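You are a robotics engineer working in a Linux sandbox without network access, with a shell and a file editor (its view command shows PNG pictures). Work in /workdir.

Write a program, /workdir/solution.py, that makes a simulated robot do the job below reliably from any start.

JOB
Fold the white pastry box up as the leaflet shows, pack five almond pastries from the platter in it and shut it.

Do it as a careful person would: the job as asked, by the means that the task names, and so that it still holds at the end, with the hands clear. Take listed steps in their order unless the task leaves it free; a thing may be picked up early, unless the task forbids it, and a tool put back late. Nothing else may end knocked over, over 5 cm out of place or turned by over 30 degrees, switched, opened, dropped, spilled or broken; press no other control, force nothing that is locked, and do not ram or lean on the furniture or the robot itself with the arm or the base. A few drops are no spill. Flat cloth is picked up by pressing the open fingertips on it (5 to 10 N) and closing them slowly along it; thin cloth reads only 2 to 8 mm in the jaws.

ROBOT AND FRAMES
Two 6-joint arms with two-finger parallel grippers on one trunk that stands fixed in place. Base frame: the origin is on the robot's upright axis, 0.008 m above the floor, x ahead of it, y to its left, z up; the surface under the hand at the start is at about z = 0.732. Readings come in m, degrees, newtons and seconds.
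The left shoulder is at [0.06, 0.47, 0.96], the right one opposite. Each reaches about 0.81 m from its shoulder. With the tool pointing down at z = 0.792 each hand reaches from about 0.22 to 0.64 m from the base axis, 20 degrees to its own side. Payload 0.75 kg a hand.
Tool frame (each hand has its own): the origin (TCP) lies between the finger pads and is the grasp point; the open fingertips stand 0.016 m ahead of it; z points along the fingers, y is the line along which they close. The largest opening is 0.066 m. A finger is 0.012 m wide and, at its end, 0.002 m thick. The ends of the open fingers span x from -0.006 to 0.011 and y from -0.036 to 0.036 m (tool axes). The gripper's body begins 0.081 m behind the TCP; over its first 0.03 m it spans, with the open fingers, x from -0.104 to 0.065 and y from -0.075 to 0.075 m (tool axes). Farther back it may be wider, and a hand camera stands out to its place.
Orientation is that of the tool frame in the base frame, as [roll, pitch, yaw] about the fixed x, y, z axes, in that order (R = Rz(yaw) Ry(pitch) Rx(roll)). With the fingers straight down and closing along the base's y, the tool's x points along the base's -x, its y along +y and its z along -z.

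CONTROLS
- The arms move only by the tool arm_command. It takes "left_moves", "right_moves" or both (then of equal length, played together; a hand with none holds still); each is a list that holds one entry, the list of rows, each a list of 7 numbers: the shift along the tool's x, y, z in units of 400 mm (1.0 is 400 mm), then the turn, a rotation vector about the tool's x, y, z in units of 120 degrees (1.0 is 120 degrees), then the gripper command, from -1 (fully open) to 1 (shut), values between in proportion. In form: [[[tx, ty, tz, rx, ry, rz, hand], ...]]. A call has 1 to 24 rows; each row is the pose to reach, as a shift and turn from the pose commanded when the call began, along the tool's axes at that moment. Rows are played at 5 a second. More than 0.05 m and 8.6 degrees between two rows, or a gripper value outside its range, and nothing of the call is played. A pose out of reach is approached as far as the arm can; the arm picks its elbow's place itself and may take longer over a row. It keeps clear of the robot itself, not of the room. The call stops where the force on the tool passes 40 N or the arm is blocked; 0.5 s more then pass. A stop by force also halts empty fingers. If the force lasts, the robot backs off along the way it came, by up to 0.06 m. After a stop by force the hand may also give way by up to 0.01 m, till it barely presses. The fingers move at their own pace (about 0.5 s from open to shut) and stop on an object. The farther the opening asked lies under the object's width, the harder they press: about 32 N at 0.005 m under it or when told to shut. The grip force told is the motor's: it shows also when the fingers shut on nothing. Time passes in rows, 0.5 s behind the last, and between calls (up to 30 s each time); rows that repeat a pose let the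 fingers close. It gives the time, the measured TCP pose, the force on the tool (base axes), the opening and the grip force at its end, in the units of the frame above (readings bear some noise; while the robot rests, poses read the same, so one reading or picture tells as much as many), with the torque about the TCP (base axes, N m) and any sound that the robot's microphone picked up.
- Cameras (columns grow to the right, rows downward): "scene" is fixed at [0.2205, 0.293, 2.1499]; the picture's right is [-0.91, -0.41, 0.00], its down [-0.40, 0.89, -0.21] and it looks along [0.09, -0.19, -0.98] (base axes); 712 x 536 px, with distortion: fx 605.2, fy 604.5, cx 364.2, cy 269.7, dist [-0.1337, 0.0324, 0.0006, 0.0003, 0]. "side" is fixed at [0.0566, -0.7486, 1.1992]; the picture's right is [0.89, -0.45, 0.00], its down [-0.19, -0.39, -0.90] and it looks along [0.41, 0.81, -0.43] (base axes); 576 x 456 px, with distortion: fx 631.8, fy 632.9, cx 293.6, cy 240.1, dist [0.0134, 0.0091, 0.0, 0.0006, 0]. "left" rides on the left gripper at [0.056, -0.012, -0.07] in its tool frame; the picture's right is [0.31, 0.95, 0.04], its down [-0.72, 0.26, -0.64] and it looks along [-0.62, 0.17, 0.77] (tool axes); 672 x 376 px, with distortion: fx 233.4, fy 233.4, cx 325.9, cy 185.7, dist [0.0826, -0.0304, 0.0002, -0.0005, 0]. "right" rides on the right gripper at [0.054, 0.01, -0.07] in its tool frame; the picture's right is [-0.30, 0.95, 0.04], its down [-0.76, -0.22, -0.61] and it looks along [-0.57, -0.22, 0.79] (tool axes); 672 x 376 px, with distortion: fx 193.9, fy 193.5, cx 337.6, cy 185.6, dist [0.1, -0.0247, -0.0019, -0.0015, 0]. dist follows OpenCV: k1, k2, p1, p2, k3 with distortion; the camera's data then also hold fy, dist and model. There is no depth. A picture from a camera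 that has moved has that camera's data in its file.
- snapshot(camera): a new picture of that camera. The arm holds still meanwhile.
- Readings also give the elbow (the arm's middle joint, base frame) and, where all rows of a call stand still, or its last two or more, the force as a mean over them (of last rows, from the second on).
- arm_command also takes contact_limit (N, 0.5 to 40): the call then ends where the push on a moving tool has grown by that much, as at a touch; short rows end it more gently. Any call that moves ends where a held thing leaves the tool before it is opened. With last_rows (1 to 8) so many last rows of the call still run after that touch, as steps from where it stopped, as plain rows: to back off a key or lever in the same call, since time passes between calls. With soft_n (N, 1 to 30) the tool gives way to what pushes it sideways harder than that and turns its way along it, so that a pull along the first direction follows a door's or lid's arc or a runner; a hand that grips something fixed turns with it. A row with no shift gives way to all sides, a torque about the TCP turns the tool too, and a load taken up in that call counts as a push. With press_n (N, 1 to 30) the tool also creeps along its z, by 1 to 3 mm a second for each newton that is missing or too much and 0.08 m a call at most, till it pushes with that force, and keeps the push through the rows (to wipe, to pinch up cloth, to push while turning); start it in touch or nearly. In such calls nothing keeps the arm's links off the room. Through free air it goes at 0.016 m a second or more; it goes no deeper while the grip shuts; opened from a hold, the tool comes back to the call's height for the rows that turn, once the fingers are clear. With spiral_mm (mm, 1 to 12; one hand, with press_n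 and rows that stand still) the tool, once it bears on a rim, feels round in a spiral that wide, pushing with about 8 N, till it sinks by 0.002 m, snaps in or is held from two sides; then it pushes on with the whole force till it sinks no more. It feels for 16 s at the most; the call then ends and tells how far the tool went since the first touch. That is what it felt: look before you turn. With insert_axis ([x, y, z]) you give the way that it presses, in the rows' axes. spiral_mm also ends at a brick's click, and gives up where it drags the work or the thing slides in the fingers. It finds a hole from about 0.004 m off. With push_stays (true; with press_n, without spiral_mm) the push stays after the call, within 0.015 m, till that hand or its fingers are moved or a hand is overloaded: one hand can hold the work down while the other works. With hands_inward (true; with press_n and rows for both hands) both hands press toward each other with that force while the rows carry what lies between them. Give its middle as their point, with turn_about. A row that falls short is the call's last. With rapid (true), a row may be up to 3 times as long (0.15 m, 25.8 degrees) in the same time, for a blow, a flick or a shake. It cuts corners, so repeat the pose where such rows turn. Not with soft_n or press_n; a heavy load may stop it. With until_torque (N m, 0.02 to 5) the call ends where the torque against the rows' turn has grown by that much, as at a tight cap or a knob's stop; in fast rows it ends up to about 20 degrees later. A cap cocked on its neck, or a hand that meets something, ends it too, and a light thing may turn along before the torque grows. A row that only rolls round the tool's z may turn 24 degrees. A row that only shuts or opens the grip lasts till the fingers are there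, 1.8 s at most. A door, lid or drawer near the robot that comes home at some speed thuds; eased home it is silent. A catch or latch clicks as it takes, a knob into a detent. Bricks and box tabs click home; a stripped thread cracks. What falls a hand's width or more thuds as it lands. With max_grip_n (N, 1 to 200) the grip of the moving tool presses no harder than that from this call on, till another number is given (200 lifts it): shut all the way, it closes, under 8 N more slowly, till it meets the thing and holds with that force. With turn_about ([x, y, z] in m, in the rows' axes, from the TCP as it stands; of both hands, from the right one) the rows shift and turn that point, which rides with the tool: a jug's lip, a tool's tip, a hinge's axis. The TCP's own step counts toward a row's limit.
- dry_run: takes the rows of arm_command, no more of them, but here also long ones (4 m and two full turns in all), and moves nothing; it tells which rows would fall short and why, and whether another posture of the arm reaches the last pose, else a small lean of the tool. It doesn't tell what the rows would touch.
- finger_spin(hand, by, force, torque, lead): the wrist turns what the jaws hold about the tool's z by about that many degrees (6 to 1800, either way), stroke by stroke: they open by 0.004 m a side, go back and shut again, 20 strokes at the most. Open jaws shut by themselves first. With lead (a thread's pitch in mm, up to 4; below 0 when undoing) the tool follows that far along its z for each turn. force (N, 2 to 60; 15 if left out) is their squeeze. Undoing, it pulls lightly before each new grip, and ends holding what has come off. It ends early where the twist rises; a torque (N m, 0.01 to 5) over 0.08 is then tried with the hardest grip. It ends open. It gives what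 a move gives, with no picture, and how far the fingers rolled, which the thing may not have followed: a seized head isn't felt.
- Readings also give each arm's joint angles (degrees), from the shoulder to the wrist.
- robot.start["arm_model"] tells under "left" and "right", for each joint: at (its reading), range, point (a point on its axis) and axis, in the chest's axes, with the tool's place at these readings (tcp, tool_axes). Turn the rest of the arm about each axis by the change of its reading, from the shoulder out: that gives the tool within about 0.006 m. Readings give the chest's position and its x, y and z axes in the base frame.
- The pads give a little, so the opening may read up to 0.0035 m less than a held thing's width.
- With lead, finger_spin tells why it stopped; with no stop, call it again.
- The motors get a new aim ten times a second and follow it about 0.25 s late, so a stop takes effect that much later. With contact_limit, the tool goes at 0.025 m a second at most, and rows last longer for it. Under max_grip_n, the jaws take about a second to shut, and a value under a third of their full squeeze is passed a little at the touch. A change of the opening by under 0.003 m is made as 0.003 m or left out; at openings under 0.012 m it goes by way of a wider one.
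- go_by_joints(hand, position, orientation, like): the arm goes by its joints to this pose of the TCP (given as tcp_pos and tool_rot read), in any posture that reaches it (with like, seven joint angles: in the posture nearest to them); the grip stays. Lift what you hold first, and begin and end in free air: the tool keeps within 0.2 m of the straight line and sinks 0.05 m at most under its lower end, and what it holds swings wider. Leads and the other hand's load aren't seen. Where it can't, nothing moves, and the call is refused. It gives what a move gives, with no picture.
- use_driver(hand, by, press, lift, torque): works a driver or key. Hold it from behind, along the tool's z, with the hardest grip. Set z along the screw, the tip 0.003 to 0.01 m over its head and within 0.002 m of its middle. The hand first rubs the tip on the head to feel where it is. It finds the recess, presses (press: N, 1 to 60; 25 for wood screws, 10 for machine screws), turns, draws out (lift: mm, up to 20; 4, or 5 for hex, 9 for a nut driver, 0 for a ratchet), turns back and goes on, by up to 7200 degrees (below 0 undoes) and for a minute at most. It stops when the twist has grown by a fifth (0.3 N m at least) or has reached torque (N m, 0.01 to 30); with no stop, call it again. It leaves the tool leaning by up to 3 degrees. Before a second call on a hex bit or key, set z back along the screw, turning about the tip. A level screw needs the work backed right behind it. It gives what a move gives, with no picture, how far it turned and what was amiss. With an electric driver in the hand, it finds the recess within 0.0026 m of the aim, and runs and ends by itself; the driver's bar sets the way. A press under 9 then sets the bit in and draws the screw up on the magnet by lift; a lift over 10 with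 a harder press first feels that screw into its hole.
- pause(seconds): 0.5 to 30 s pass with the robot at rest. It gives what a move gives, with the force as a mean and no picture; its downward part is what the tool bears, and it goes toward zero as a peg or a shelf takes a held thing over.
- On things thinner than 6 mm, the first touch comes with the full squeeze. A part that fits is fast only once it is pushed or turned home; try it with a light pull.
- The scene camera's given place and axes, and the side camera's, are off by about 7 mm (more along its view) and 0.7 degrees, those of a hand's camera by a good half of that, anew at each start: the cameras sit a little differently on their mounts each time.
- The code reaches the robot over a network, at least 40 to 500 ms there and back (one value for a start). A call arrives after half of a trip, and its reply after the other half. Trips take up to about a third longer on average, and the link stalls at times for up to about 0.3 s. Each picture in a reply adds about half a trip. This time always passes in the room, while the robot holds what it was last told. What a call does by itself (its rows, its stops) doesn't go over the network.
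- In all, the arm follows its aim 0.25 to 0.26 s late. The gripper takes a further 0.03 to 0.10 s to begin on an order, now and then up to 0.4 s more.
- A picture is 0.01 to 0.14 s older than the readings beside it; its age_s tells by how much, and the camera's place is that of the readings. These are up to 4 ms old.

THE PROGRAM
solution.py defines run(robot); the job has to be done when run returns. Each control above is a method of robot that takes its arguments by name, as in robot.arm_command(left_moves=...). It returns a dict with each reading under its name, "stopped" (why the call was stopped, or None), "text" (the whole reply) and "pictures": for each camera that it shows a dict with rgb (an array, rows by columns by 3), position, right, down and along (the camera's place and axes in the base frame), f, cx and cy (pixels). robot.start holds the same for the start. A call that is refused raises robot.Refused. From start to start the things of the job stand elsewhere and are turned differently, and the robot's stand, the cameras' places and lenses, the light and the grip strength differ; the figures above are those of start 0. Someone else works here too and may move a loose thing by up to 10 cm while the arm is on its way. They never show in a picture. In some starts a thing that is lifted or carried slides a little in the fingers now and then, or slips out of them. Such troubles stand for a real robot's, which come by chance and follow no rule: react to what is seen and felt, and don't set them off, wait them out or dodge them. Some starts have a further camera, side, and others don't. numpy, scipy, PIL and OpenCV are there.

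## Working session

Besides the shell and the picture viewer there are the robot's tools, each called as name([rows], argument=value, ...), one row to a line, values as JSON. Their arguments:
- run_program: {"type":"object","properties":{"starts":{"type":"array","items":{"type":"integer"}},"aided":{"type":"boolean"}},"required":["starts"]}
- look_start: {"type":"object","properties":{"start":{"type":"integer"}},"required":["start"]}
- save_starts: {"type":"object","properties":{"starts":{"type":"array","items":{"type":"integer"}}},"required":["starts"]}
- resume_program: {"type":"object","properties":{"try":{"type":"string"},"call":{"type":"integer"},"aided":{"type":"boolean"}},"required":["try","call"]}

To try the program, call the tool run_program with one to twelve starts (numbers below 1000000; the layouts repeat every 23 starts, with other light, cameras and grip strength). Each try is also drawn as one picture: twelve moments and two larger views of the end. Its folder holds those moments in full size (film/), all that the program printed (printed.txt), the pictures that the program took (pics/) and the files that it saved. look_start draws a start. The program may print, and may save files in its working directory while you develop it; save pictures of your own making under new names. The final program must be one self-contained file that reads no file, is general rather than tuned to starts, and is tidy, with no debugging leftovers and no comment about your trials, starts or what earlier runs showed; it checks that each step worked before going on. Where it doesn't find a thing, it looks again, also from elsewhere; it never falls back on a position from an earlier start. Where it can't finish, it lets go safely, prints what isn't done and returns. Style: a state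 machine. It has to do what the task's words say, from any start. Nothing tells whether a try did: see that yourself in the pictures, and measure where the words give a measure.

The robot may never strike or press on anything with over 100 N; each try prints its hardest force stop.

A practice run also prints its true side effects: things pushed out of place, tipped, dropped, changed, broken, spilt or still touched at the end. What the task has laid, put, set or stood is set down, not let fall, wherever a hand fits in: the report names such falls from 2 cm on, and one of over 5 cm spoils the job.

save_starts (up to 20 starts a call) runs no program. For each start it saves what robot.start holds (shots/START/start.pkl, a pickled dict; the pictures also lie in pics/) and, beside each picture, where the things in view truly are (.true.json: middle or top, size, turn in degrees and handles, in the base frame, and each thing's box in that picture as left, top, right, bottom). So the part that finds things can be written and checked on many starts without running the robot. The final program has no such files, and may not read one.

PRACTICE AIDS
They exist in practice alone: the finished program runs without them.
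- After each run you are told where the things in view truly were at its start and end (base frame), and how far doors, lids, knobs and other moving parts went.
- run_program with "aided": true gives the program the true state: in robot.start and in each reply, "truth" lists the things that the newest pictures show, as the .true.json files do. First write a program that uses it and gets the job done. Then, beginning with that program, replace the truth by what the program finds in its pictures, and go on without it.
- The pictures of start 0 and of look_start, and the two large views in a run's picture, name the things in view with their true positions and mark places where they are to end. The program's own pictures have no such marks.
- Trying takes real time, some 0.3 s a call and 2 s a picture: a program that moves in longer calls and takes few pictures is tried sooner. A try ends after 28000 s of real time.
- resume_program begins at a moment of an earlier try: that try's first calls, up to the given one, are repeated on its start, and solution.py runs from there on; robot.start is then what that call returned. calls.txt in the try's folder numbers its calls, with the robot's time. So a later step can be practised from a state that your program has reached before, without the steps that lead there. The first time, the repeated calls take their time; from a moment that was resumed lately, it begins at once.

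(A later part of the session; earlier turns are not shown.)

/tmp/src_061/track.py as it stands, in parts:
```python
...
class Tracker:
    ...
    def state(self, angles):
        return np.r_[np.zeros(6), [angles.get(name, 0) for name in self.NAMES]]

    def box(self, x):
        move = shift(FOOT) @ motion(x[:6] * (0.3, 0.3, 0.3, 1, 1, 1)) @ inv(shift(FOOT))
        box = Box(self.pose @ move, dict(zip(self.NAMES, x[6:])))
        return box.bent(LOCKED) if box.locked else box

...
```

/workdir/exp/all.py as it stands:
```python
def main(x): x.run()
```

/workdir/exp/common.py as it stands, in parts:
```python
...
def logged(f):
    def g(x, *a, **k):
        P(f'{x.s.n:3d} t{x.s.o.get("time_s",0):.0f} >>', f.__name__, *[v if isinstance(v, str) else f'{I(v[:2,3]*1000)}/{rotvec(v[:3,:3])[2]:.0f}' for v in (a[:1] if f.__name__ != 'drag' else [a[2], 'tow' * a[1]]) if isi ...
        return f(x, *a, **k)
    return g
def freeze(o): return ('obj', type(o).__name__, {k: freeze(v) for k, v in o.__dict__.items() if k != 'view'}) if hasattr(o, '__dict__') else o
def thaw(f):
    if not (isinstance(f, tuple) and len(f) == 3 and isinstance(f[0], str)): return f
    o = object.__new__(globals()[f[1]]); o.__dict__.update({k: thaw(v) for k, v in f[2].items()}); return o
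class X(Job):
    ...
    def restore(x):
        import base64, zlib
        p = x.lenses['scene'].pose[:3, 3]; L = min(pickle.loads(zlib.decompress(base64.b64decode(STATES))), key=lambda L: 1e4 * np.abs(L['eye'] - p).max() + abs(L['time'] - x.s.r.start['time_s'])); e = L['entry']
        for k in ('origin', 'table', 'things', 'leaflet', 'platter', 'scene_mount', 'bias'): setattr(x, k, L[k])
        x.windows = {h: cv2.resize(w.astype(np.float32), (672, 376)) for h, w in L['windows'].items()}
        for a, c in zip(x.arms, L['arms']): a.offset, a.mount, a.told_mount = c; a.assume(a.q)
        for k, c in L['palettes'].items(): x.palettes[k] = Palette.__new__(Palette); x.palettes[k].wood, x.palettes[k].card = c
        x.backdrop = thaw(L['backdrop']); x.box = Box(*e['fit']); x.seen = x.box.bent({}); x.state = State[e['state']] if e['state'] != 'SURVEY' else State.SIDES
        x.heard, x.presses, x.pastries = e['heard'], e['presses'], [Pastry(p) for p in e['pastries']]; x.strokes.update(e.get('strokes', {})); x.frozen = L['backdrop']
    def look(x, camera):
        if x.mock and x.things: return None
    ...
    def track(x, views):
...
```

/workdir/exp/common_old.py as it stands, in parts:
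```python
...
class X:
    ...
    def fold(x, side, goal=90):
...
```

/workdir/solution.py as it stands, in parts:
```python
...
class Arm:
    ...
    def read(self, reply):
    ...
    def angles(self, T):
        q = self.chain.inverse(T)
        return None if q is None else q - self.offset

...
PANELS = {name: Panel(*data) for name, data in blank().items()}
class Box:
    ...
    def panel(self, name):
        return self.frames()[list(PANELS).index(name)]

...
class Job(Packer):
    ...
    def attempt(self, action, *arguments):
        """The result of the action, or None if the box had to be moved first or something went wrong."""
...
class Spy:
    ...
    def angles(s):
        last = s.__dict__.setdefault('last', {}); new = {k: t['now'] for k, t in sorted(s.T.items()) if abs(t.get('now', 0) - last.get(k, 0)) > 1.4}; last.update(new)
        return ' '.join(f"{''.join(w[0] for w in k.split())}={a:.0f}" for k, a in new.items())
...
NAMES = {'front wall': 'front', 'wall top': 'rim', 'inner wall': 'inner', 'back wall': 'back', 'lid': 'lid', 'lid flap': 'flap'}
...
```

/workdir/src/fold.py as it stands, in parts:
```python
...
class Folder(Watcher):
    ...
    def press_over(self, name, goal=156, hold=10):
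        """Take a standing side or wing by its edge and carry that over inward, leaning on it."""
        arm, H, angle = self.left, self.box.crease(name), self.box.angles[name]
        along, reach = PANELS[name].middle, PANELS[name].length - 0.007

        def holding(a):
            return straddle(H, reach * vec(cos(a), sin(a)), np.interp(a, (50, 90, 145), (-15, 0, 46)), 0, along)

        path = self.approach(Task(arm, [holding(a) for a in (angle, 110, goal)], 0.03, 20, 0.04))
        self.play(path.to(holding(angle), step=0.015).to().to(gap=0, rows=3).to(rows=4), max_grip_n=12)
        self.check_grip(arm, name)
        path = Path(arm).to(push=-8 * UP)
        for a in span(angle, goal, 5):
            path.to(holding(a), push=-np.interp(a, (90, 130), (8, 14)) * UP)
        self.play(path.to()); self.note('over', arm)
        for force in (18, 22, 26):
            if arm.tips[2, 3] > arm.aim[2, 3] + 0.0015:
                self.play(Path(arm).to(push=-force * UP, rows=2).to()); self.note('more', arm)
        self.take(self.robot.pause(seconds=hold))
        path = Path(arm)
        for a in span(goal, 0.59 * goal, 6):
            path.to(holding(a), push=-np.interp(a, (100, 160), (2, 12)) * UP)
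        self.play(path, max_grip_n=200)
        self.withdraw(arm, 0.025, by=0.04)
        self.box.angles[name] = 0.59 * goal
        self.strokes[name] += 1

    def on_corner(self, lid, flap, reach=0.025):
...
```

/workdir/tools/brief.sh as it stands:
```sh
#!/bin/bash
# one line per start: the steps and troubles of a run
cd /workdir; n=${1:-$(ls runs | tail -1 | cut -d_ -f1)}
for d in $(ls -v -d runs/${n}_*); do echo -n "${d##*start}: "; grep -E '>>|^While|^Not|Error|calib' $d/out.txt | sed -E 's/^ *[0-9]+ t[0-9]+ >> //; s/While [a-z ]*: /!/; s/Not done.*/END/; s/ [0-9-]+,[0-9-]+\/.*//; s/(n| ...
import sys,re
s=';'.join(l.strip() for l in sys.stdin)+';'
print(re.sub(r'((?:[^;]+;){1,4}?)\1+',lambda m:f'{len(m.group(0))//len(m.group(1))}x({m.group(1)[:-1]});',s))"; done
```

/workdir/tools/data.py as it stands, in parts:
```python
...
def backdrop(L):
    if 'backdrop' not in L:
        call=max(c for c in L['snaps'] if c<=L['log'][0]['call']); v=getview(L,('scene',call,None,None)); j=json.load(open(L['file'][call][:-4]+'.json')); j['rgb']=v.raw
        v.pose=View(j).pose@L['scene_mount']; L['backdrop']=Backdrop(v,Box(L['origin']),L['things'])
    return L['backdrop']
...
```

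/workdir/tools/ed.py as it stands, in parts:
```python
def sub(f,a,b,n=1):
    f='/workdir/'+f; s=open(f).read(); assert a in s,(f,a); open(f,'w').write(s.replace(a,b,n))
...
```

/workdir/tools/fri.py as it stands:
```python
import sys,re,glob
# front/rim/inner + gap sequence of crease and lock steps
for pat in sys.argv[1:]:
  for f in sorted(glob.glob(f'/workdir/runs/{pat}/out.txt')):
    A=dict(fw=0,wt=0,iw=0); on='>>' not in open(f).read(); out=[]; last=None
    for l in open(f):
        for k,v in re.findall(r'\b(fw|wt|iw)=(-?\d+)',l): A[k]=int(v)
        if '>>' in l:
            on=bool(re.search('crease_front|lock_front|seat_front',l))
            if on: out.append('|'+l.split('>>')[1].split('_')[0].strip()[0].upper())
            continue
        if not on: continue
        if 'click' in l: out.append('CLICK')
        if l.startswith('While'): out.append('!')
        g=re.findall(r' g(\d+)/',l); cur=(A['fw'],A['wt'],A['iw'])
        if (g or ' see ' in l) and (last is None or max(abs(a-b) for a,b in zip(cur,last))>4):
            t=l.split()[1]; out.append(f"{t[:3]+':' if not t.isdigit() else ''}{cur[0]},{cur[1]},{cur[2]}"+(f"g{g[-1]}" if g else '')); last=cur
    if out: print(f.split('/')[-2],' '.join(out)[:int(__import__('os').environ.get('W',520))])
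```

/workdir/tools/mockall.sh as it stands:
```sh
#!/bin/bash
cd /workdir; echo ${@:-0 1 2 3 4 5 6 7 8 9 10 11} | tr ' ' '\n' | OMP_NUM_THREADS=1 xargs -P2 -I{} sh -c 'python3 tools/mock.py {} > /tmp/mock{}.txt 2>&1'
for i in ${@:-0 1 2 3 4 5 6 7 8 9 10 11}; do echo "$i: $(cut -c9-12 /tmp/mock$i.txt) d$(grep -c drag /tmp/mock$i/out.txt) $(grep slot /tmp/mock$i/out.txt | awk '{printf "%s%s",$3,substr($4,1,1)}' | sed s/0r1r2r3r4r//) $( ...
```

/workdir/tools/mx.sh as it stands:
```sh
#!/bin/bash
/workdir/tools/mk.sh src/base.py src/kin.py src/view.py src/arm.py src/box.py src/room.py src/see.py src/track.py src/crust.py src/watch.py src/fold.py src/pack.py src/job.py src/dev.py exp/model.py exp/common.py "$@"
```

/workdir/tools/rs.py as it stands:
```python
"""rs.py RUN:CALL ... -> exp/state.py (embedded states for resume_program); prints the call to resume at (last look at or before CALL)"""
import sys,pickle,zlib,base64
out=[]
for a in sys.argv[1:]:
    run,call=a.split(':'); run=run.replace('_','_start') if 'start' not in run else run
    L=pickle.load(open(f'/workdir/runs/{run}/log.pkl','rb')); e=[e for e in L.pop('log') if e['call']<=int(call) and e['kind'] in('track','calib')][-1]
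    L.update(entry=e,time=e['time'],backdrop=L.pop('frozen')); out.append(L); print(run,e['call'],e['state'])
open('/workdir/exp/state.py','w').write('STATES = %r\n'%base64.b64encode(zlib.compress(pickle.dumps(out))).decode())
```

```bash
cd /workdir && sed -i "s/'tow' \* a\[1\]/a[1] or ''/" exp/common.py && tools/mx.sh exp/all.py && tools/mockall.sh 2>&1 | sed 's/  */ /g' | cut -c1-200
```

```text
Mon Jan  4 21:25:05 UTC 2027
0: 466 d11 
1: 407 d4 
2: 427 d6 
3: 439 d6 
4: 422 d7 
5: 416 d4 
6: 429 d7 
7: 414 d4 1r0l1r2r3r4r 
8: 434 d7 
9: 424 d7 
10: 424 d6 
11: 430 d7 
```

run_program(starts=[1,2,3,4,6,8], aided=true)

```text
start 1: the program ran to its end; ended at 709 s after 412 calls; force stops 0; side effects: none; picture: runs/062_start1/film.png
truly, at the start (base frame, m): white pastry box middle [0.389, 0.234, 0.751], turned 9.0 degrees; almond pastry middle [0.504, -0.157, 0.766], turned 141.0 degrees; white pastry box inside top [0.389, 0.235, 0.752], turned 9.0 degrees; almond pastry middle [0.466, -0.205, 0.766], turned -28.0 degrees; almond pastry middle [0.434, -0.263, 0.766], turned -18.0 degrees; almond pastry middle [0.56, -0.035, 0.766], turned 153.0 degrees; almond pastry middle [0.527, -0.094, 0.766], turned 142.0 degrees; white pastry box left front ear middle [0.273, 0.096, 0.751], turned to -0.0 degrees (shut 90.0, open 0.0); white pastry box front wall middle [0.407, 0.119, 0.751], turned to -0.0 degrees (shut 90.0, open 0.0); white pastry box wall top middle [0.412, 0.091, 0.751], turned to -0.0 degrees (shut 90.0, open 0.0); white pastry box inner wall middle [0.416, 0.064, 0.751], turned to -0.0 degrees (shut 90.0, open 0.0); white pastry box left side middle [0.255, 0.212, 0.751], turned to 0.0 degrees (shut 90.0, open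 0.0); white pastry box right front ear middle [0.542, 0.139, 0.751], turned to -0.0 degrees (shut 90.0, open 0.0); white pastry box left back ear middle [0.237, 0.327, 0.751], turned to 0.0 degrees (shut 90.0, open 0.0); white pastry box right side middle [0.524, 0.255, 0.751], turned to 0.0 degrees (shut 90.0, open 0.0); white pastry box back wall middle [0.371, 0.349, 0.751], turned to -0.0 degrees (shut 90.0, open 0.0)
truly, at the end (base frame, m): white pastry box middle [0.437, 0.221, 0.751], turned 10.0 degrees; almond pastry middle [0.504, -0.157, 0.766], turned 141.0 degrees; white pastry box inside top [0.437, 0.223, 0.753], turned 10.0 degrees; almond pastry middle [0.466, -0.205, 0.766], turned -28.0 degrees; almond pastry middle [0.434, -0.263, 0.766], turned -18.0 degrees; almond pastry middle [0.56, -0.035, 0.766], turned 153.0 degrees; almond pastry middle [0.527, -0.094, 0.766], turned 142.0 degrees; white pastry box lid flap middle [0.382, 0.55, 0.751], turned to 0.0 degrees (shut 90.0, open 0.0)
truly, parts that move: white pastry box left front ear turns from 90 (shut) to 0 (open) degrees: -0 at the start, -67 to -0 on the way, -33.1 at the end; white pastry box front wall turns from 90 (shut) to 0 (open) degrees: -0 at the start, -0 to 1.1 on the way, -0 at the end; white pastry box wall top turns from 90 (shut) to 0 (open) degrees: -0 at the start, -0 to 0.4 on the way, -0 at the end; white pastry box inner wall turns from 90 (shut) to 0 (open) degrees: -0 at the start, -0 to 0.7 on the way, 0 at the end; white pastry box left side turns from 90 (shut) to 0 (open) degrees: 0 at the start, 0 to 158.9 on the way, 91.6 at the end; white pastry box right front ear turns from 90 (shut) to 0 (open) degrees: -0 at the start, -74.6 to 1.2 on the way,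 -39.5 at the end; white pastry box left back ear turns from 90 (shut) to 0 (open) degrees: 0 at the start, -67.4 to 48.6 on the way, -33.4 at the end; white pastry box right side turns from 90 (shut) to 0 (open) degrees: 0 at the start, -0.1 to 161.1 on the way, 89.1 at the end

start 2: the program ran to its end; ended at 809 s after 390 calls; force stops 0; side effects: none; picture: runs/062_start2/film.png
truly, at the start (base frame, m): white pastry box middle [0.411, 0.2, 0.741], turned 0.0 degrees; almond pastry middle [0.442, -0.242, 0.756], turned -24.0 degrees; white pastry box inside top [0.411, 0.201, 0.743], turned 0.0 degrees; almond pastry middle [0.414, -0.311, 0.756], turned 137.0 degrees; almond pastry middle [0.486, -0.195, 0.756], turned -28.0 degrees; almond pastry middle [0.548, -0.107, 0.756], turned -23.0 degrees; almond pastry middle [0.532, -0.158, 0.756], turned 157.0 degrees; white pastry box left front ear middle [0.274, 0.083, 0.741], turned to -0.0 degrees (shut 90.0, open 0.0); white pastry box front wall middle [0.41, 0.083, 0.741], turned to -0.0 degrees (shut 90.0, open 0.0); white pastry box wall top middle [0.41, 0.055, 0.741], turned to -0.0 degrees (shut 90.0, open 0.0); white pastry box left side middle [0.275, 0.201, 0.741], turned to 0.0 degrees (shut 90.0, open 0.0); white pastry box inner wall middle [0.41, 0.028, 0.741], turned to -0.0 degrees (shut 90.0, open 0.0); platter middle [0.49, -0.202, 0.745], turned 145.0 degrees; white pastry box left back ear middle [0.276, 0.316, 0.741], turned to 0.0 degrees (shut 90.0, open 0.0); white pastry box back wall middle [0.412, 0.316, 0.741], turned to -0.0 degrees (shut 90.0, open 0.0); white pastry box right front ear middle [0.546, 0.081, 0.741], turned to -0.0 degrees (shut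 90.0, open 0.0)
truly, at the end (base frame, m): white pastry box middle [0.396, 0.179, 0.741], turned -4.0 degrees; almond pastry middle [0.442, -0.242, 0.756], turned -24.0 degrees; white pastry box inside top [0.396, 0.18, 0.743], turned -4.0 degrees; almond pastry middle [0.414, -0.311, 0.756], turned 137.0 degrees; almond pastry middle [0.486, -0.195, 0.756], turned -28.0 degrees; almond pastry middle [0.548, -0.107, 0.756], turned -23.0 degrees; almond pastry middle [0.532, -0.158, 0.756], turned 157.0 degrees
truly, parts that move: white pastry box left front ear turns from 90 (shut) to 0 (open) degrees: -0 at the start, -70.4 to -0 on the way, -38.4 at the end; white pastry box front wall turns from 90 (shut) to 0 (open) degrees: -0 at the start, -0 to 2.1 on the way, -0 at the end; white pastry box wall top turns from 90 (shut) to 0 (open) degrees: -0 at the start, -0 to 0.5 on the way, -0 at the end; white pastry box left side turns from 90 (shut) to 0 (open) degrees: 0 at the start, -0.1 to 159.8 on the way, 83.7 at the end; white pastry box inner wall turns from 90 (shut) to 0 (open) degrees: -0 at the start, -0 to 0.5 on the way, 0 at the end; white pastry box left back ear turns from 90 (shut) to 0 (open) degrees: 0 at the start, -70.8 to 50.1 on the way, -39.1 at the end; white pastry box back wall turns from 90 (shut) to 0 (open) degrees: -0 at the start, -10.2 to 0.4 on the way, -0 at the end; white pastry box right front ear turns from 90 (shut) to 0 (open) degrees: -0 at the start, -76.3 to 1.3 on the way, -42 at the end

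start 3: the program ran to its end; ended at 885 s after 410 calls; force stops 0; side effects: none; picture: runs/062_start3/film.png
truly, at the start (base frame, m): white pastry box middle [0.468, 0.231, 0.737], turned 21.0 degrees; almond pastry middle [0.402, -0.125, 0.752], turned -94.0 degrees; white pastry box inside top [0.468, 0.233, 0.738], turned 21.0 degrees; almond pastry middle [0.475, -0.136, 0.752], turned -106.0 degrees; almond pastry middle [0.592, -0.171, 0.752], turned 74.0 degrees; almond pastry middle [0.346, -0.122, 0.752], turned -92.0 degrees; almond pastry middle [0.527, -0.161, 0.752], turned -97.0 degrees; white pastry box left side middle [0.341, 0.181, 0.737], turned to 0.0 degrees (shut 90.0, open 0.0); white pastry box left front ear middle [0.384, 0.072, 0.737], turned to -0.0 degrees (shut 90.0, open 0.0); platter middle [0.467, -0.145, 0.74], turned 84.0 degrees; white pastry box left back ear middle [0.299, 0.289, 0.737], turned to 0.0 degrees (shut 90.0, open 0.0); white pastry box front wall middle [0.511, 0.123, 0.737], turned to 0.0 degrees (shut 90.0, open 0.0); white pastry box wall top middle [0.521, 0.097, 0.737], turned to 0.0 degrees (shut 90.0, open 0.0); white pastry box inner wall middle [0.531, 0.071, 0.737], turned to 0.0 degrees (shut 90.0, open 0.0); white pastry box back wall middle [0.426, 0.339, 0.737], turned to -0.0 degrees (shut 90.0, open 0.0); white pastry box left lid wing middle [0.267, 0.4, 0.737], turned to 0.0 degrees (shut 90.0, open 0.0)
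truly, at the end (base frame, m): white pastry box middle [0.432, 0.229, 0.737], turned 16.0 degrees; almond pastry middle [0.402, -0.125, 0.752], turned -94.0 degrees; white pastry box inside top [0.431, 0.231, 0.738], turned 16.0 degrees; almond pastry middle [0.475, -0.136, 0.752], turned -106.0 degrees; almond pastry middle [0.592, -0.171, 0.752], turned 74.0 degrees; almond pastry middle [0.346, -0.122, 0.752], turned -92.0 degrees; almond pastry middle [0.527, -0.161, 0.752], turned -97.0 degrees; white pastry box lid flap middle [0.339, 0.55, 0.737], turned to 0.0 degrees (shut 90.0, open 0.0)
truly, parts that move: white pastry box left side turns from 90 (shut) to 0 (open) degrees: 0 at the start, 0 to 160.4 on the way, 89.7 at the end; white pastry box left front ear turns from 90 (shut) to 0 (open) degrees: -0 at the start, -72.2 to -0 on the way, -39.5 at the end; white pastry box left back ear turns from 90 (shut) to 0 (open) degrees: 0 at the start, -72.6 to 20.5 on the way, -39.9 at the end; white pastry box front wall turns from 90 (shut) to 0 (open) degrees: 0 at the start, -0.1 to 2.3 on the way, 0 at the end; white pastry box wall top turns from 90 (shut) to 0 (open) degrees: 0 at the start, -0.1 to 0.4 on the way, -0 at the end; white pastry box inner wall turns from 90 (shut) to 0 (open) degrees: 0 at the start, 0 to 0.5 on the way, 0 at the end; white pastry box back wall turns from 90 (shut) to 0 (open) degrees: -0 at the start, -11.1 to 0.3 on the way, -0 at the end; white pastry box left lid wing turns from 90 (shut) to 0 (open) degrees: 0 at the start, 0 to 0 on the way, 0 at the end

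start 4: the program ran to its end; ended at 748 s after 406 calls; force stops 0; side effects: none; picture: runs/062_start4/film.png
truly, at the start (base frame, m): white pastry box middle [0.452, 0.27, 0.733], turned 10.0 degrees; almond pastry middle [0.478, -0.143, 0.747], turned 58.0 degrees; white pastry box inside top [0.451, 0.271, 0.734], turned 10.0 degrees; almond pastry middle [0.671, -0.212, 0.747], turned 77.0 degrees; almond pastry middle [0.619, -0.17, 0.747], turned 65.0 degrees; almond pastry middle [0.431, -0.094, 0.747], turned 61.0 degrees; almond pastry middle [0.552, -0.142, 0.747], turned -106.0 degrees; white pastry box left front ear middle [0.338, 0.13, 0.733], turned to -0.0 degrees (shut 90.0, open 0.0); white pastry box left side middle [0.318, 0.246, 0.733], turned to 0.0 degrees (shut 90.0, open 0.0); white pastry box front wall middle [0.472, 0.155, 0.733], turned to -0.0 degrees (shut 90.0, open 0.0); white pastry box wall top middle [0.477, 0.128, 0.733], turned to -0.0 degrees (shut 90.0, open 0.0); white pastry box inner wall middle [0.482, 0.101, 0.733], turned to -0.0 degrees (shut 90.0, open 0.0); white pastry box left back ear middle [0.298, 0.36, 0.733], turned to 0.0 degrees (shut 90.0, open 0.0); white pastry box back wall middle [0.431, 0.384, 0.733], turned to -0.0 degrees (shut 90.0, open 0.0); white pastry box right front ear middle [0.606, 0.178, 0.733], turned to -0.0 degrees (shut 90.0, open 0.0); white pastry box right side middle [0.586, 0.293, 0.733], turned to 0.0 degrees (shut 90.0, open 0.0)
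truly, at the end (base frame, m): white pastry box middle [0.446, 0.267, 0.733], turned 2.0 degrees; almond pastry middle [0.478, -0.143, 0.747], turned 58.0 degrees; white pastry box inside top [0.446, 0.269, 0.734], turned 2.0 degrees; almond pastry middle [0.671, -0.212, 0.747], turned 77.0 degrees; almond pastry middle [0.619, -0.17, 0.747], turned 65.0 degrees; almond pastry middle [0.431, -0.094, 0.747], turned 61.0 degrees; almond pastry middle [0.552, -0.142, 0.747], turned -106.0 degrees; white pastry box left lid wing middle [0.312, 0.493, 0.733], turned to 0.1 degrees (shut 90.0, open 0.0); white pastry box lid flap middle [0.434, 0.601, 0.733], turned to 0.0 degrees (shut 90.0, open 0.0)
truly, parts that move: white pastry box left front ear turns from 90 (shut) to 0 (open) degrees: -0 at the start, -75 to -0 on the way, -41.3 at the end; white pastry box left side turns from 90 (shut) to 0 (open) degrees: 0 at the start, 0 to 161.2 on the way, 89.4 at the end; white pastry box front wall turns from 90 (shut) to 0 (open) degrees: -0 at the start, -0 to 1.1 on the way, 0 at the end; white pastry box wall top turns from 90 (shut) to 0 (open) degrees: -0 at the start, -0.1 to 0.7 on the way, -0 at the end; white pastry box inner wall turns from 90 (shut) to 0 (open) degrees: -0 at the start, -0 to 0.5 on the way, 0 at the end; white pastry box left back ear turns from 90 (shut) to 0 (open) degrees: 0 at the start, -75.4 to 18.1 on the way, -41.8 at the end; white pastry box back wall turns from 90 (shut) to 0 (open) degrees: -0 at the start, -2.5 to 0.6 on the way, -0 at the end; white pastry box right front ear turns from 90 (shut) to 0 (open) degrees: -0 at the start, -69.4 to 1.3 on the way, -32.5 at the end

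start 6: the program ran to its end; ended at 820 s after 432 calls; force stops 0; side effects: none; picture: runs/062_start6/film.png
truly, at the start (base frame, m): white pastry box middle [0.418, 0.187, 0.738], turned 16.0 degrees; almond pastry middle [0.377, -0.11, 0.751], turned 67.0 degrees; white pastry box inside top [0.417, 0.188, 0.739], turned 16.0 degrees; almond pastry middle [0.448, -0.142, 0.751], turned 63.0 degrees; almond pastry middle [0.552, -0.228, 0.751], turned -116.0 degrees; almond pastry middle [0.49, -0.187, 0.751], turned 72.0 degrees; almond pastry middle [0.612, -0.239, 0.751], turned 53.0 degrees; white pastry box front wall middle [0.449, 0.075, 0.738], turned to -0.0 degrees (shut 90.0, open 0.0); white pastry box left side middle [0.287, 0.149, 0.738], turned to 0.0 degrees (shut 90.0, open 0.0); white pastry box wall top middle [0.457, 0.048, 0.738], turned to -0.0 degrees (shut 90.0, open 0.0); white pastry box left front ear middle [0.319, 0.036, 0.738], turned to -0.0 degrees (shut 90.0, open 0.0); white pastry box inner wall middle [0.465, 0.022, 0.738], turned to -0.0 degrees (shut 90.0, open 0.0); white pastry box back wall middle [0.386, 0.299, 0.738], turned to -0.0 degrees (shut 90.0, open 0.0); white pastry box right side middle [0.549, 0.224, 0.738], turned to 0.0 degrees (shut 90.0, open 0.0); white pastry box left back ear middle [0.255, 0.261, 0.738], turned to 0.0 degrees (shut 90.0, open 0.0); white pastry box right front ear middle [0.581, 0.111, 0.738], turned to -0.0 degrees (shut 90.0, open 0.0)
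truly, at the end (base frame, m): white pastry box middle [0.415, 0.206, 0.738], turned 20.0 degrees; almond pastry middle [0.377, -0.111, 0.751], turned 67.0 degrees; white pastry box inside top [0.414, 0.208, 0.739], turned 20.0 degrees; almond pastry middle [0.448, -0.142, 0.751], turned 63.0 degrees; almond pastry middle [0.552, -0.228, 0.751], turned -116.0 degrees; almond pastry middle [0.49, -0.187, 0.751], turned 72.0 degrees; almond pastry middle [0.612, -0.239, 0.751], turned 53.0 degrees; white pastry box lid flap middle [0.298, 0.519, 0.738], turned to 0.0 degrees (shut 90.0, open 0.0)
truly, parts that move: white pastry box front wall turns from 90 (shut) to 0 (open) degrees: -0 at the start, -0 to 2 on the way, 0.2 at the end; white pastry box left side turns from 90 (shut) to 0 (open) degrees: 0 at the start, 0 to 160.4 on the way, 89.4 at the end; white pastry box wall top turns from 90 (shut) to 0 (open) degrees: -0 at the start, -0.1 to 0.4 on the way, -0 at the end; white pastry box left front ear turns from 90 (shut) to 0 (open) degrees: -0 at the start, -72.2 to -0 on the way, -39.2 at the end; white pastry box inner wall turns from 90 (shut) to 0 (open) degrees: -0 at the start, -0 to 0.5 on the way, 0 at the end; white pastry box back wall turns from 90 (shut) to 0 (open) degrees: -0 at the start, -9.7 to 0.1 on the way, -0 at the end; white pastry box right side turns from 90 (shut) to 0 (open) degrees: 0 at the start, 0 to 160.9 on the way, 91.2 at the end; white pastry box left back ear turns from 90 (shut) to 0 (open) degrees: 0 at the start, -72.6 to 47.4 on the way, -39.6 at the end

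start 8: the program ran to its end; ended at 888 s after 433 calls; force stops 0; side effects: none; picture: runs/062_start8/film.png
truly, at the start (base frame, m): white pastry box middle [0.39, 0.177, 0.749], turned 17.0 degrees; almond pastry middle [0.583, -0.17, 0.762], turned -109.0 degrees; white pastry box inside top [0.389, 0.179, 0.75], turned 17.0 degrees; almond pastry middle [0.518, -0.147, 0.762], turned -82.0 degrees; almond pastry middle [0.457, -0.174, 0.762], turned 90.0 degrees; almond pastry middle [0.406, -0.147, 0.762], turned -87.0 degrees; almond pastry middle [0.327, -0.132, 0.762], turned 90.0 degrees; platter middle [0.459, -0.155, 0.752], turned 86.0 degrees; white pastry box left side middle [0.259, 0.138, 0.749], turned to 0.0 degrees (shut 90.0, open 0.0); white pastry box front wall middle [0.423, 0.066, 0.749], turned to -0.0 degrees (shut 90.0, open 0.0); white pastry box left front ear middle [0.293, 0.025, 0.749], turned to -0.0 degrees (shut 90.0, open 0.0); white pastry box wall top middle [0.431, 0.039, 0.749], turned to -0.0 degrees (shut 90.0, open 0.0); white pastry box inner wall middle [0.439, 0.013, 0.749], turned to -0.0 degrees (shut 90.0, open 0.0); white pastry box left back ear middle [0.226, 0.248, 0.749], turned to 0.0 degrees (shut 90.0, open 0.0); white pastry box back wall middle [0.356, 0.288, 0.749], turned to -0.0 degrees (shut 90.0, open 0.0); white pastry box right side middle [0.52, 0.216, 0.749], turned to 0.0 degrees (shut 90.0, open 0.0)
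truly, at the end (base frame, m): white pastry box middle [0.439, 0.211, 0.749], turned 19.0 degrees; almond pastry middle [0.583, -0.17, 0.762], turned -109.0 degrees; white pastry box inside top [0.439, 0.212, 0.75], turned 19.0 degrees; almond pastry middle [0.518, -0.147, 0.762], turned -82.0 degrees; almond pastry middle [0.457, -0.174, 0.762], turned 90.0 degrees; almond pastry middle [0.406, -0.147, 0.762], turned -87.0 degrees; almond pastry middle [0.327, -0.132, 0.762], turned 90.0 degrees; white pastry box lid flap middle [0.33, 0.526, 0.749], turned to 0.0 degrees (shut 90.0, open 0.0)
truly, parts that move: white pastry box left side turns from 90 (shut) to 0 (open) degrees: 0 at the start, 0 to 159.9 on the way, 89.8 at the end; white pastry box front wall turns from 90 (shut) to 0 (open) degrees: -0 at the start, -0 to 1 on the way, 0 at the end; white pastry box left front ear turns from 90 (shut) to 0 (open) degrees: -0 at the start, -70.6 to -0 on the way, -37.2 at the end; white pastry box wall top turns from 90 (shut) to 0 (open) degrees: -0 at the start, -0 to 0.3 on the way, -0 at the end; white pastry box inner wall turns from 90 (shut) to 0 (open) degrees: -0 at the start, -0 to 0.5 on the way, 0 at the end; white pastry box left back ear turns from 90 (shut) to 0 (open) degrees: 0 at the start, -71 to 46.8 on the way, -37.6 at the end; white pastry box back wall turns from 90 (shut) to 0 (open) degrees: -0 at the start, -3.1 to 0.1 on the way, -0 at the end; white pastry box right side turns from 90 (shut) to 0 (open) degrees: 0 at the start, 0 to 160.9 on the way, 91.1 at the end
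```

```bash
cd /workdir && tools/brief.sh 062 | cut -c1-330; awk '/>> turn_up/{f=1} f' runs/062_start1/out.txt | head -24 | cut -c1-140; cat src/track.py
```

```text
1: [ 0.2 1.8 -0.2 -0.8];Lnb;drag;Lnb;Rn;Un;press_over n;Lfb;Rf;Uf;press_over f;15x(Tfb;!fb miss);END;
2: [-0.2 -0.2 0.6 -1.3];Lnb;Rn;Un;press_over n;Lfb;Rf;Uf;press_over f;7x(Tnb;!nb miss);8x(Tfb;!fb miss);END;
3: [ 0.5 -0.6 1. 0.3];Lnb;Rn;Un;press_over n;Lfb;drag;Lfb;Rf;Uf;press_over f;3x(Tfb;!fb miss);Tfb;drag;6x(Tfb;!fb miss);Tfb;drag;4x(Tfb;!fb miss);END;
4: [-0.4 1.9 -2.4 -0.2];Lnb;Rn;Un;press_over n;Lfb;Rf;Uf;press_over f;2x(Tfb;!fb miss);Tfb;drag;9x(Tfb;!fb miss);Tfb;drag;2x(Tfb;!fb miss);END;
6: [-0.6 2.7 -3.1 -0.3];Lnb;drag;2x(Lnb);Rn;Un;press_over n;Lfb;drag;Lfb;Rf;Uf;press_over f;14x(Tfb;!fb miss);Tfb;drag;END;
8: [-0.4 -4.3 0.5 0.9];2x(Lnb;drag);Lnb;Rn;Un;press_over n;Lfb;drag;Lfb;Rf;Uf;press_over f;12x(Tfb;!fb miss);Tfb;drag;2x(Tfb;!fb miss);END;
112 t164 >> turn_up near side
116 shut l-133,1,22 e-1,1,0 F-3,0,4 g14/19 B425,219,751 8/0 ls=55
117 top 57 l-108,0,31 e1,0,2 F-7,4,11 g11/14 B424,219,753 8/1 bw=-5 ls=109
125 see m0.007 d0,0,0 B420,220,751 9/0 bw=-0 lbe=18 ls=61
125 t191 >> press_over near side
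130 over l-79,0,23 e-7,0,6 F-18,7,25 g3/12 B424,220,751 10/0 lbe=-8 lfe=-8 ls=142
131 more l-78,0,21 e-6,0,4 F-8,3,25 g3/13  lbe=-17 lfe=-16 ls=145
132 more l-77,0,20 e-4,0,3 F-10,5,27 g4/14  lbe=-24 lfe=-23 ls=147
133 more l-76,0,19 e-4,0,1 F-12,5,29 g4/13  lbe=-29 lfe=-28 ls=149
142 see m0.009 d0,0,1 nfe+34 nbe+33 B420,221,751 10/0 lbe=-34 lfe=-33 ls=92
142 t234 >> lift_ear far back ear
145 caught l128,113,1 e0,-1,2 F2,0,14 g61/6 B420,222,751 10/0 
146 lifted l129,102,24 e-1,2,1 F-4,5,16 g57/6  rbe=53
   ! 147 stopped in row 4 (left hand): the held thing left the tool; the commanded pose is now the measured one
154 see m0.010 d0,0,1 nfe+34 nbe+32 B421,216,751 8/0 rbe=23
154 t261 >> raise_by_ear far
158 top l124,118,20 e-1,3,-1 F7,0,10 g42/19 B418,214,751 9/0 rbe=13 rs=54
165 see m0.009 d0,-1,1 nfe+35 nbe+33 B411,216,751 8/0 rbe=18 rs=26
165 t282 >> turn_up far side
168 shut l132,0,21 e-1,0,-3 F11,-5,4 g13/20 B413,215,751 8/0 rs=59
169 top 56 l105,4,23 e-4,4,-8 F4,0,4 g2/20 B421,217,754 9/1 bw=-2 rbe=3 rs=134
178 see m0.009 d0,0,1 nfe+32 nbe+32 B427,219,751 7/0 bw=-0 rbe=11 rs=76
178 t309 >> press_over far side
184 over l77,3,24 e5,3,7 F6,1,19 g3/11 B422,220,751 8/0 rbe=-6 rfe=-6 rs=140


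class Model:
    """The blank's corners and marks along its cut edges, each with the number of its panel."""

    def __init__(self):
        panels = list(PANELS.values())
        self.low, self.high = (np.array([f(panel.outline, 0)[:2] for panel in panels])[:, None] for f in (np.min, np.max))
        self.corners = np.vstack([panel.outline for panel in panels])
        self.corner_panels = np.repeat(range(len(panels)), [len(panel.outline) for panel in panels])
        self.splits = np.flatnonzero(np.diff(self.corner_panels)) + 1
        numbers = np.repeat(range(len(panels)), [len(panel.marks) for panel in panels])
        flat = np.vstack([apply(panel.flat, panel.marks + 0.0005 * np.cross(panel.ways, UP)) for panel in panels])
        cut = ~self.crossings(Box(np.eye(4)).frames(), vec(0, 0, 1), flat)[0].any(0)
        self.mark_panels, self.marks = numbers[cut], np.vstack([panel.marks for panel in panels])[cut]
        self.ways = np.vstack([panel.ways for panel in panels])[cut]

    def crossings(self, frames, eye, points):
        """For each panel and point: whether the line of sight crosses the panel, and at what part of the way."""
        start, rays = (eye - frames[:, None, :3, 3]) @ frames[:, :3, :3], (points - eye) @ frames[:, :3, :3]
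        part = -start[..., 2:] / (rays[..., 2:] + 1e-12)
        at = start[..., :2] + part * rays[..., :2]
        within = (at > self.low) & (at < self.high)
        return within[..., 0] & within[..., 1], part[..., 0]


MODEL_MARKS = Model()


class Evidence:
    """What one picture shows of the box: card against the wooden table, and brown cut edges against card."""

    CELL = 0.0014

    def __init__(self, view, boxes):
        self.eye, box, rim = view.pose[:3, 3], boxes[0], np.vstack([box.rim() for box in boxes])
        toward = unit(self.eye - rim.mean(0))
        pose = frame(tool_axes(toward, box.pose[:3, 1] + 0.1 * box.pose[:3, 0]), rim.mean(0))
        P, eye = apply(inv(pose), rim), apply(inv(pose), self.eye)
        reach = np.clip(P[:, :2] * eye[2] / np.maximum(eye[2] - P[:, 2:], 0.02), -0.33, 0.33)
        chart = self.chart = Map(view, pose, reach.min(0) - 0.07, reach.max(0) + 0.07, self.CELL)
        self.region = chart.card * chart.plain - chart.wood
        self.region[chart.draw([(1, apply(box.pose @ shift(0, 0, z), 0.88 * PANELS["floor"].outline)) for z in (0, 0.012)]) > 0] = 0
        self.pixel = np.linalg.norm(eye) / view.focal[0] / self.CELL
        self.image = np.dstack([chart.white, chart.card])

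    def cover(self, frames):
        """The mask of the panels in these frames."""
        model, R, p = MODEL_MARKS, frames[:, :3, :3], frames[:, :3, 3]
        faces = p + HALF * R[:, :, 2] * np.sign(((self.eye - p) * R[:, :, 2]).sum(1))[:, None]
        corners = np.einsum("nij,nj->ni", R[model.corner_panels], model.corners) + faces[model.corner_panels]
        mask = np.zeros(self.region.shape, np.uint8)
        for face in np.split(np.round(16 * self.chart.cells(corners)).astype(np.int32), model.splits):
            cv2.fillPoly(mask, [face], 1, shift=4)
        return mask

    def misfit(self, box):
        """The wood seen within the box's outline and the card seen outside it, as a share of the card within."""
        mask = self.cover(box.frames()) > 0
        return ((self.region[mask] < -0.5).sum() + (self.region[~mask] > 0.5).sum() + 300) / ((self.region[mask] > 0.5).sum() + 1)

    def score(self, frames):
        """How well the panels in these frames explain the picture, in square millimetres."""
        model, chart, mask = MODEL_MARKS, self.chart, self.cover(frames)
        R, p = frames[:, :3, :3], frames[:, :3, 3]
        area = cv2.mean(self.region, mask)[0] * cv2.countNonZero(mask) * (1000 * self.CELL) ** 2
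        R = R[model.mark_panels]
        marks, ways = np.einsum("nij,nj->ni", R, model.marks) + p[model.mark_panels], np.einsum("nij,nj->ni", R, model.ways)
        rays = self.eye - marks
        facing = (np.cross(ways, R[:, :, 2]) * rays).sum(1) / np.linalg.norm(rays, axis=1)
        marks, ways, facing = marks[facing > 0.2], ways[facing > 0.2], facing[facing > 0.2]
        crossed, part = model.crossings(frames, self.eye, marks)
        cells = chart.cells(marks)
        across = (chart.cells(marks + 0.004 * ways) - cells)[:, ::-1] * (1, -1)
        length = np.linalg.norm(across, axis=1)
        across *= (0.9 + 1.6 * self.pixel) / (length[:, None] + 1e-9)
        before, on, behind = sample(self.image, np.stack([cells - across, cells, cells + across]))
        sides = np.minimum(before, behind)
        dip = ramp(1 - on[:, 0] / np.maximum(sides[:, 0], 0.1), 0.02, 0.22)
        weight = sides[:, 1] * ramp(facing, 0.2, 0.6) * ~(crossed & (part < 0.999) & (part > 0)).any(0) * np.minimum(length, 3)
        return area + 8 * weight @ (dip - 0.3)


class Tracker:
    """Seeks the box that best explains the evidence. A state x holds the change of its pose, then its angles."""

    NAMES = list(PANELS)[1:]

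    def __init__(self, evidence, box):
        self.evidence, self.pose, self.expected = evidence, box.pose, self.state(box.angles)
        axes = np.eye(len(self.expected))
        self.moves = list(axes[:6] if box.tipped else axes[2:5]) + [axes[2] + axes[3]]
        self.bends = list(axes[6:]) + [self.state(way) for way in (
            dict(front=1, rim=-0.7, inner=-0.7), dict(front=-0.25, rim=2, inner=-1.8), dict(back=1, lid=-1.25))]

    def state(self, angles):
        return np.r_[np.zeros(6), [angles.get(name, 0) for name in self.NAMES]]

    def box(self, x):
        move = shift(FOOT) @ motion(x[:6] * (0.3, 0.3, 0.3, 1, 1, 1)) @ inv(shift(FOOT))
        box = Box(self.pose @ move, dict(zip(self.NAMES, x[6:])))
        return box.bent(LOCKED) if box.locked else box

    def score(self, x):
        """The evidence, less the doubt in what is unexpected. The front wall stands upright only when it is locked."""
        box = self.box(x)
        if x[6:].min() < -2 or x[6:].max() > 125 or box.angles["front"] > 72 and not box.locked:
            return -np.inf
        doubt = 60 * np.log1p(((x - self.expected)[6:] / 6) ** 2).sum() + 3 * (x[[1, 5]] ** 2).sum()
        frames = box.frames()
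        return sum(view.score(frames) for view in self.evidence) - doubt

    def scan(self, best, ways, steps):
        for way in ways:
            options = best[1] + np.outer(steps, way)
            best = max([best, *zip(map(self.score, options), options)], key=lambda option: option[0])
        return best

    def climb(self, best, steps):
        for step in steps:
            start = best[1]
            best = self.scan(best, self.moves + self.bends, (-step, step))
            best = self.scan(best, [best[1] - start], (0.5, 1, 2, 4))
        return best

    def solve(self, starts):
        """The best box, sought from each of these."""
        options = []
        for box in starts:
            x = self.state(box.angles)
            x[:6] = amounts(inv(self.pose @ shift(FOOT)) @ box.pose @ shift(FOOT)) / (0.3, 0.3, 0.3, 1, 1, 1)
            best = self.scan((self.score(x), x), self.moves, np.arange(-9, 10, 1.5))
            options.append(self.climb(self.scan(best, self.bends, np.arange(-24, 25, 3)), (3, 2, 1.5)))
        best = max(options, key=lambda option: option[0])
        for _ in range(3):
            before = self.climb(best, (2, 1))
            best = self.scan(before, self.bends, np.arange(-91, 92, 3.5))
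            if best[0] < before[0] + 100:
                break
        return self.box(self.climb(best, (1.5, 1, 0.7, 0.4))[1])
```

```bash
cd /workdir && cat > /tmp/e.py <<'E'
exec(open('/workdir/tools/ed.py').read())
sub('src/track.py','''    NAMES = list(PANELS)[1:]
''','''    NAMES = list(PANELS)[1:]
    LEAST = [-55 if name.endswith(" ear") else -2 for name in NAMES]
''')
sub('src/track.py','if x[6:].min() < -2 or','if (x[6:] < self.LEAST).any() or')
sub('src/fold.py','''        self.box.angles[name] = 0.59 * goal
        self.strokes[name] += 1
''','''        self.box.angles.update({name: 0.59 * goal} | {ear: -37 for ear, panel in PANELS.items() if panel.parent == name})
        self.strokes[name] += 1
''')
sub('src/fold.py','carry that over inward, leaning on it.','carry that over inward; this splays the ears of a side.')
sub('exp/common.py',"x.frozen = L['backdrop']\n","x.frozen = L['backdrop']; x.attempt(x.watch)\n")
E
python3 /tmp/e.py
a=""; for k in 1 2 3 4 6 8; do c=$(grep -m1 '>> twist' runs/062_start$k/out.txt | awk '{print $1}'); a="$a 062_$k:$c"; done; python3 tools/rs.py $a; tools/mx.sh exp/state.py exp/all.py; ls -la solution.py
```

```text
062_start1 195 SIDES
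062_start2 177 SIDES
062_start3 191 SIDES
062_start4 183 SIDES
062_start6 211 SIDES
062_start8 210 SIDES
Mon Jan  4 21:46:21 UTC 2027
-rw-r--r-- 1 agent agent 17608555 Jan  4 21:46 solution.py
```

```bash
cd /workdir && sed -n '/def bears/,/^class\|^def /p' src/see.py src/view.py | head -24 | grep -n "chart" | cut -c1-160; python3 - <<'E'
exec(open('/workdir/tools/ed.py').read())
sub('tools/rs.py',"    L.update(entry","    c=L['frozen'][2]['chart'][2]; [c.pop(k) for k in list(c) if getattr(c[k],'size',0)>5000]\n    L.update(entry")
sub('exp/common.py',"if k != 'view'}","if k != 'view' and (k == 'top' or getattr(v, 'size', 0) < 5000)}")
sub('exp/common.py',"x.backdrop = thaw(L['backdrop']);","x.backdrop = thaw(L['backdrop']); x.backdrop.things = x.things;")
E
python3 tools/rs.py 062_1:195 062_2:177 062_3:191 062_4:183 062_6:211 062_8:210 >/dev/null; tools/mx.sh exp/state.py exp/all.py; ls -la solution.py
```

```text
3:        return sample(self.top, (points - self.chart.low) / self.chart.cell) > 0
5:    def __call__(self, chart):
6:        plain = self.bears(chart.onto(self.chart.pose))
9:            at = chart.onto(inv(undo) @ frame(np.eye(3)[:, axes]))
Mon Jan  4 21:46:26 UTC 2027
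-rw-r--r-- 1 agent agent 177682 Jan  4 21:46 solution.py
```

resume_program(try="062_start2", call=177, aided=true)

```text
start 2: the program ran to its end; ended at 894 s after 240 calls; force stops 0; side effects: none; picture: runs/063_start2/film.png
truly, at the start (base frame, m): white pastry box middle [0.411, 0.2, 0.741], turned 0.0 degrees; almond pastry middle [0.442, -0.242, 0.756], turned -24.0 degrees; white pastry box inside top [0.411, 0.201, 0.743], turned 0.0 degrees; almond pastry middle [0.414, -0.311, 0.756], turned 137.0 degrees; almond pastry middle [0.486, -0.195, 0.756], turned -28.0 degrees; almond pastry middle [0.548, -0.107, 0.756], turned -23.0 degrees; almond pastry middle [0.532, -0.158, 0.756], turned 157.0 degrees; white pastry box left front ear middle [0.274, 0.083, 0.741], turned to -0.0 degrees (shut 90.0, open 0.0); white pastry box front wall middle [0.41, 0.083, 0.741], turned to -0.0 degrees (shut 90.0, open 0.0); white pastry box wall top middle [0.41, 0.055, 0.741], turned to -0.0 degrees (shut 90.0, open 0.0); white pastry box left side middle [0.275, 0.201, 0.741], turned to 0.0 degrees (shut 90.0, open 0.0); white pastry box inner wall middle [0.41, 0.028, 0.741], turned to -0.0 degrees (shut 90.0, open 0.0); platter middle [0.49, -0.202, 0.745], turned 145.0 degrees; white pastry box left back ear middle [0.276, 0.316, 0.741], turned to 0.0 degrees (shut 90.0, open 0.0); white pastry box back wall middle [0.412, 0.316, 0.741], turned to -0.0 degrees (shut 90.0, open 0.0); white pastry box right front ear middle [0.546, 0.081, 0.741], turned to -0.0 degrees (shut 90.0, open 0.0)
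truly, at the end (base frame, m): white pastry box middle [0.381, 0.21, 0.741], turned -4.0 degrees; almond pastry middle [0.442, -0.242, 0.756], turned -24.0 degrees; white pastry box inside top [0.381, 0.211, 0.743], turned -4.0 degrees; almond pastry middle [0.414, -0.311, 0.756], turned 137.0 degrees; almond pastry middle [0.486, -0.195, 0.756], turned -28.0 degrees; almond pastry middle [0.548, -0.107, 0.756], turned -23.0 degrees; almond pastry middle [0.532, -0.158, 0.756], turned 157.0 degrees; white pastry box lid flap middle [0.405, 0.543, 0.741], turned to 0.0 degrees (shut 90.0, open 0.0); white pastry box left lid wing middle [0.272, 0.449, 0.741], turned to 0.0 degrees (shut 90.0, open 0.0)
truly, parts that move: white pastry box left front ear turns from 90 (shut) to 0 (open) degrees: -0 at the start, -70.4 to 149.7 on the way, 87.8 at the end; white pastry box front wall turns from 90 (shut) to 0 (open) degrees: -0 at the start, -0.7 to 3.6 on the way, 0 at the end; white pastry box wall top turns from 90 (shut) to 0 (open) degrees: -0 at the start, -0.1 to 0.5 on the way, -0 at the end; white pastry box left side turns from 90 (shut) to 0 (open) degrees: 0 at the start, -0.1 to 159.8 on the way, 89.7 at the end; white pastry box inner wall turns from 90 (shut) to 0 (open) degrees: -0 at the start, -0 to 0.5 on the way, 0 at the end; white pastry box left back ear turns from 90 (shut) to 0 (open) degrees: 0 at the start, -70.8 to 150.6 on the way, 86.9 at the end; white pastry box back wall turns from 90 (shut) to 0 (open) degrees: -0 at the start, -10.2 to 0.4 on the way, 0 at the end; white pastry box right front ear turns from 90 (shut) to 0 (open) degrees: -0 at the start, -76.3 to 142.1 on the way, 84.4 at the end
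```

```bash
cd /workdir && cut -c1-130 runs/063_start2/out.txt | grep -v "^ *[0-9]* see.*m0.0[01]" | head -40
```

```text
  8 see m0.020 d0,0,-1 B406,188,741 -2/0 lbe=-39 lfe=-38 ls=91 rfe=-42 rs=92
  8 t395 >> twist_ear near back ear
 15 twisted l-101,59,28 e-1,2,-1 F2,-1,6 g3/23 r-51,-176,2 e-1,-1,1 F0,-2,18 g50/0 B402,191,741 -1/0 lbe=151 ls=86
 25 t443 >> twist_ear near front ear
 32 twisted l-96,-58,29 e3,-1,0 F1,0,7 g3/23 r49,-176,2 e-1,-1,0 F3,3,17 g50/0 B405,193,741 -1/0 lfe=149 ls=84
 42 t491 >> twist_ear far front ear
 42 t491 >> drag 381,210/-4 near side
 46 towed l-134,67,32 e-1,1,0 F1,-2,5 g2/23 B381,211,742 -4/0 ls=90
 53 t512 >> twist_ear far front ear
 61 twisted l94,-63,27 e-6,-6,-2 F11,-14,2 g5/24 r-51,-175,2 e-1,0,1 F1,2,16 g50/0 B382,212,747 -4/3 bw=-2 fw=4 rbe=-42 rfe=142 rs
 73 t564 >> twist_ear far back ear
While folding the ears in: the far back ear is not between the fingers
 88 t594 >> twist_ear far back ear
While folding the ears in: the far back ear is not between the fingers
103 t623 >> twist_ear far back ear
While folding the ears in: the far back ear is not between the fingers
118 t651 >> twist_ear far back ear
While folding the ears in: the far back ear is not between the fingers
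133 t680 >> twist_ear far back ear
While folding the ears in: the far back ear is not between the fingers
148 t709 >> twist_ear far back ear
While folding the ears in: the far back ear is not between the fingers
163 t738 >> twist_ear far back ear
While folding the ears in: the far back ear is not between the fingers
178 t767 >> twist_ear far back ear
While folding the ears in: the far back ear is not between the fingers
193 t796 >> twist_ear far back ear
While folding the ears in: the far back ear is not between the fingers
208 t825 >> twist_ear far back ear
While folding the ears in: the far back ear is not between the fingers
223 t854 >> twist_ear far back ear
While folding the ears in: the far back ear is not between the fingers
Not done: folding the ears in, raising the front wall, bending the inner wall, locking the inner wall, folding the wings and the f
```

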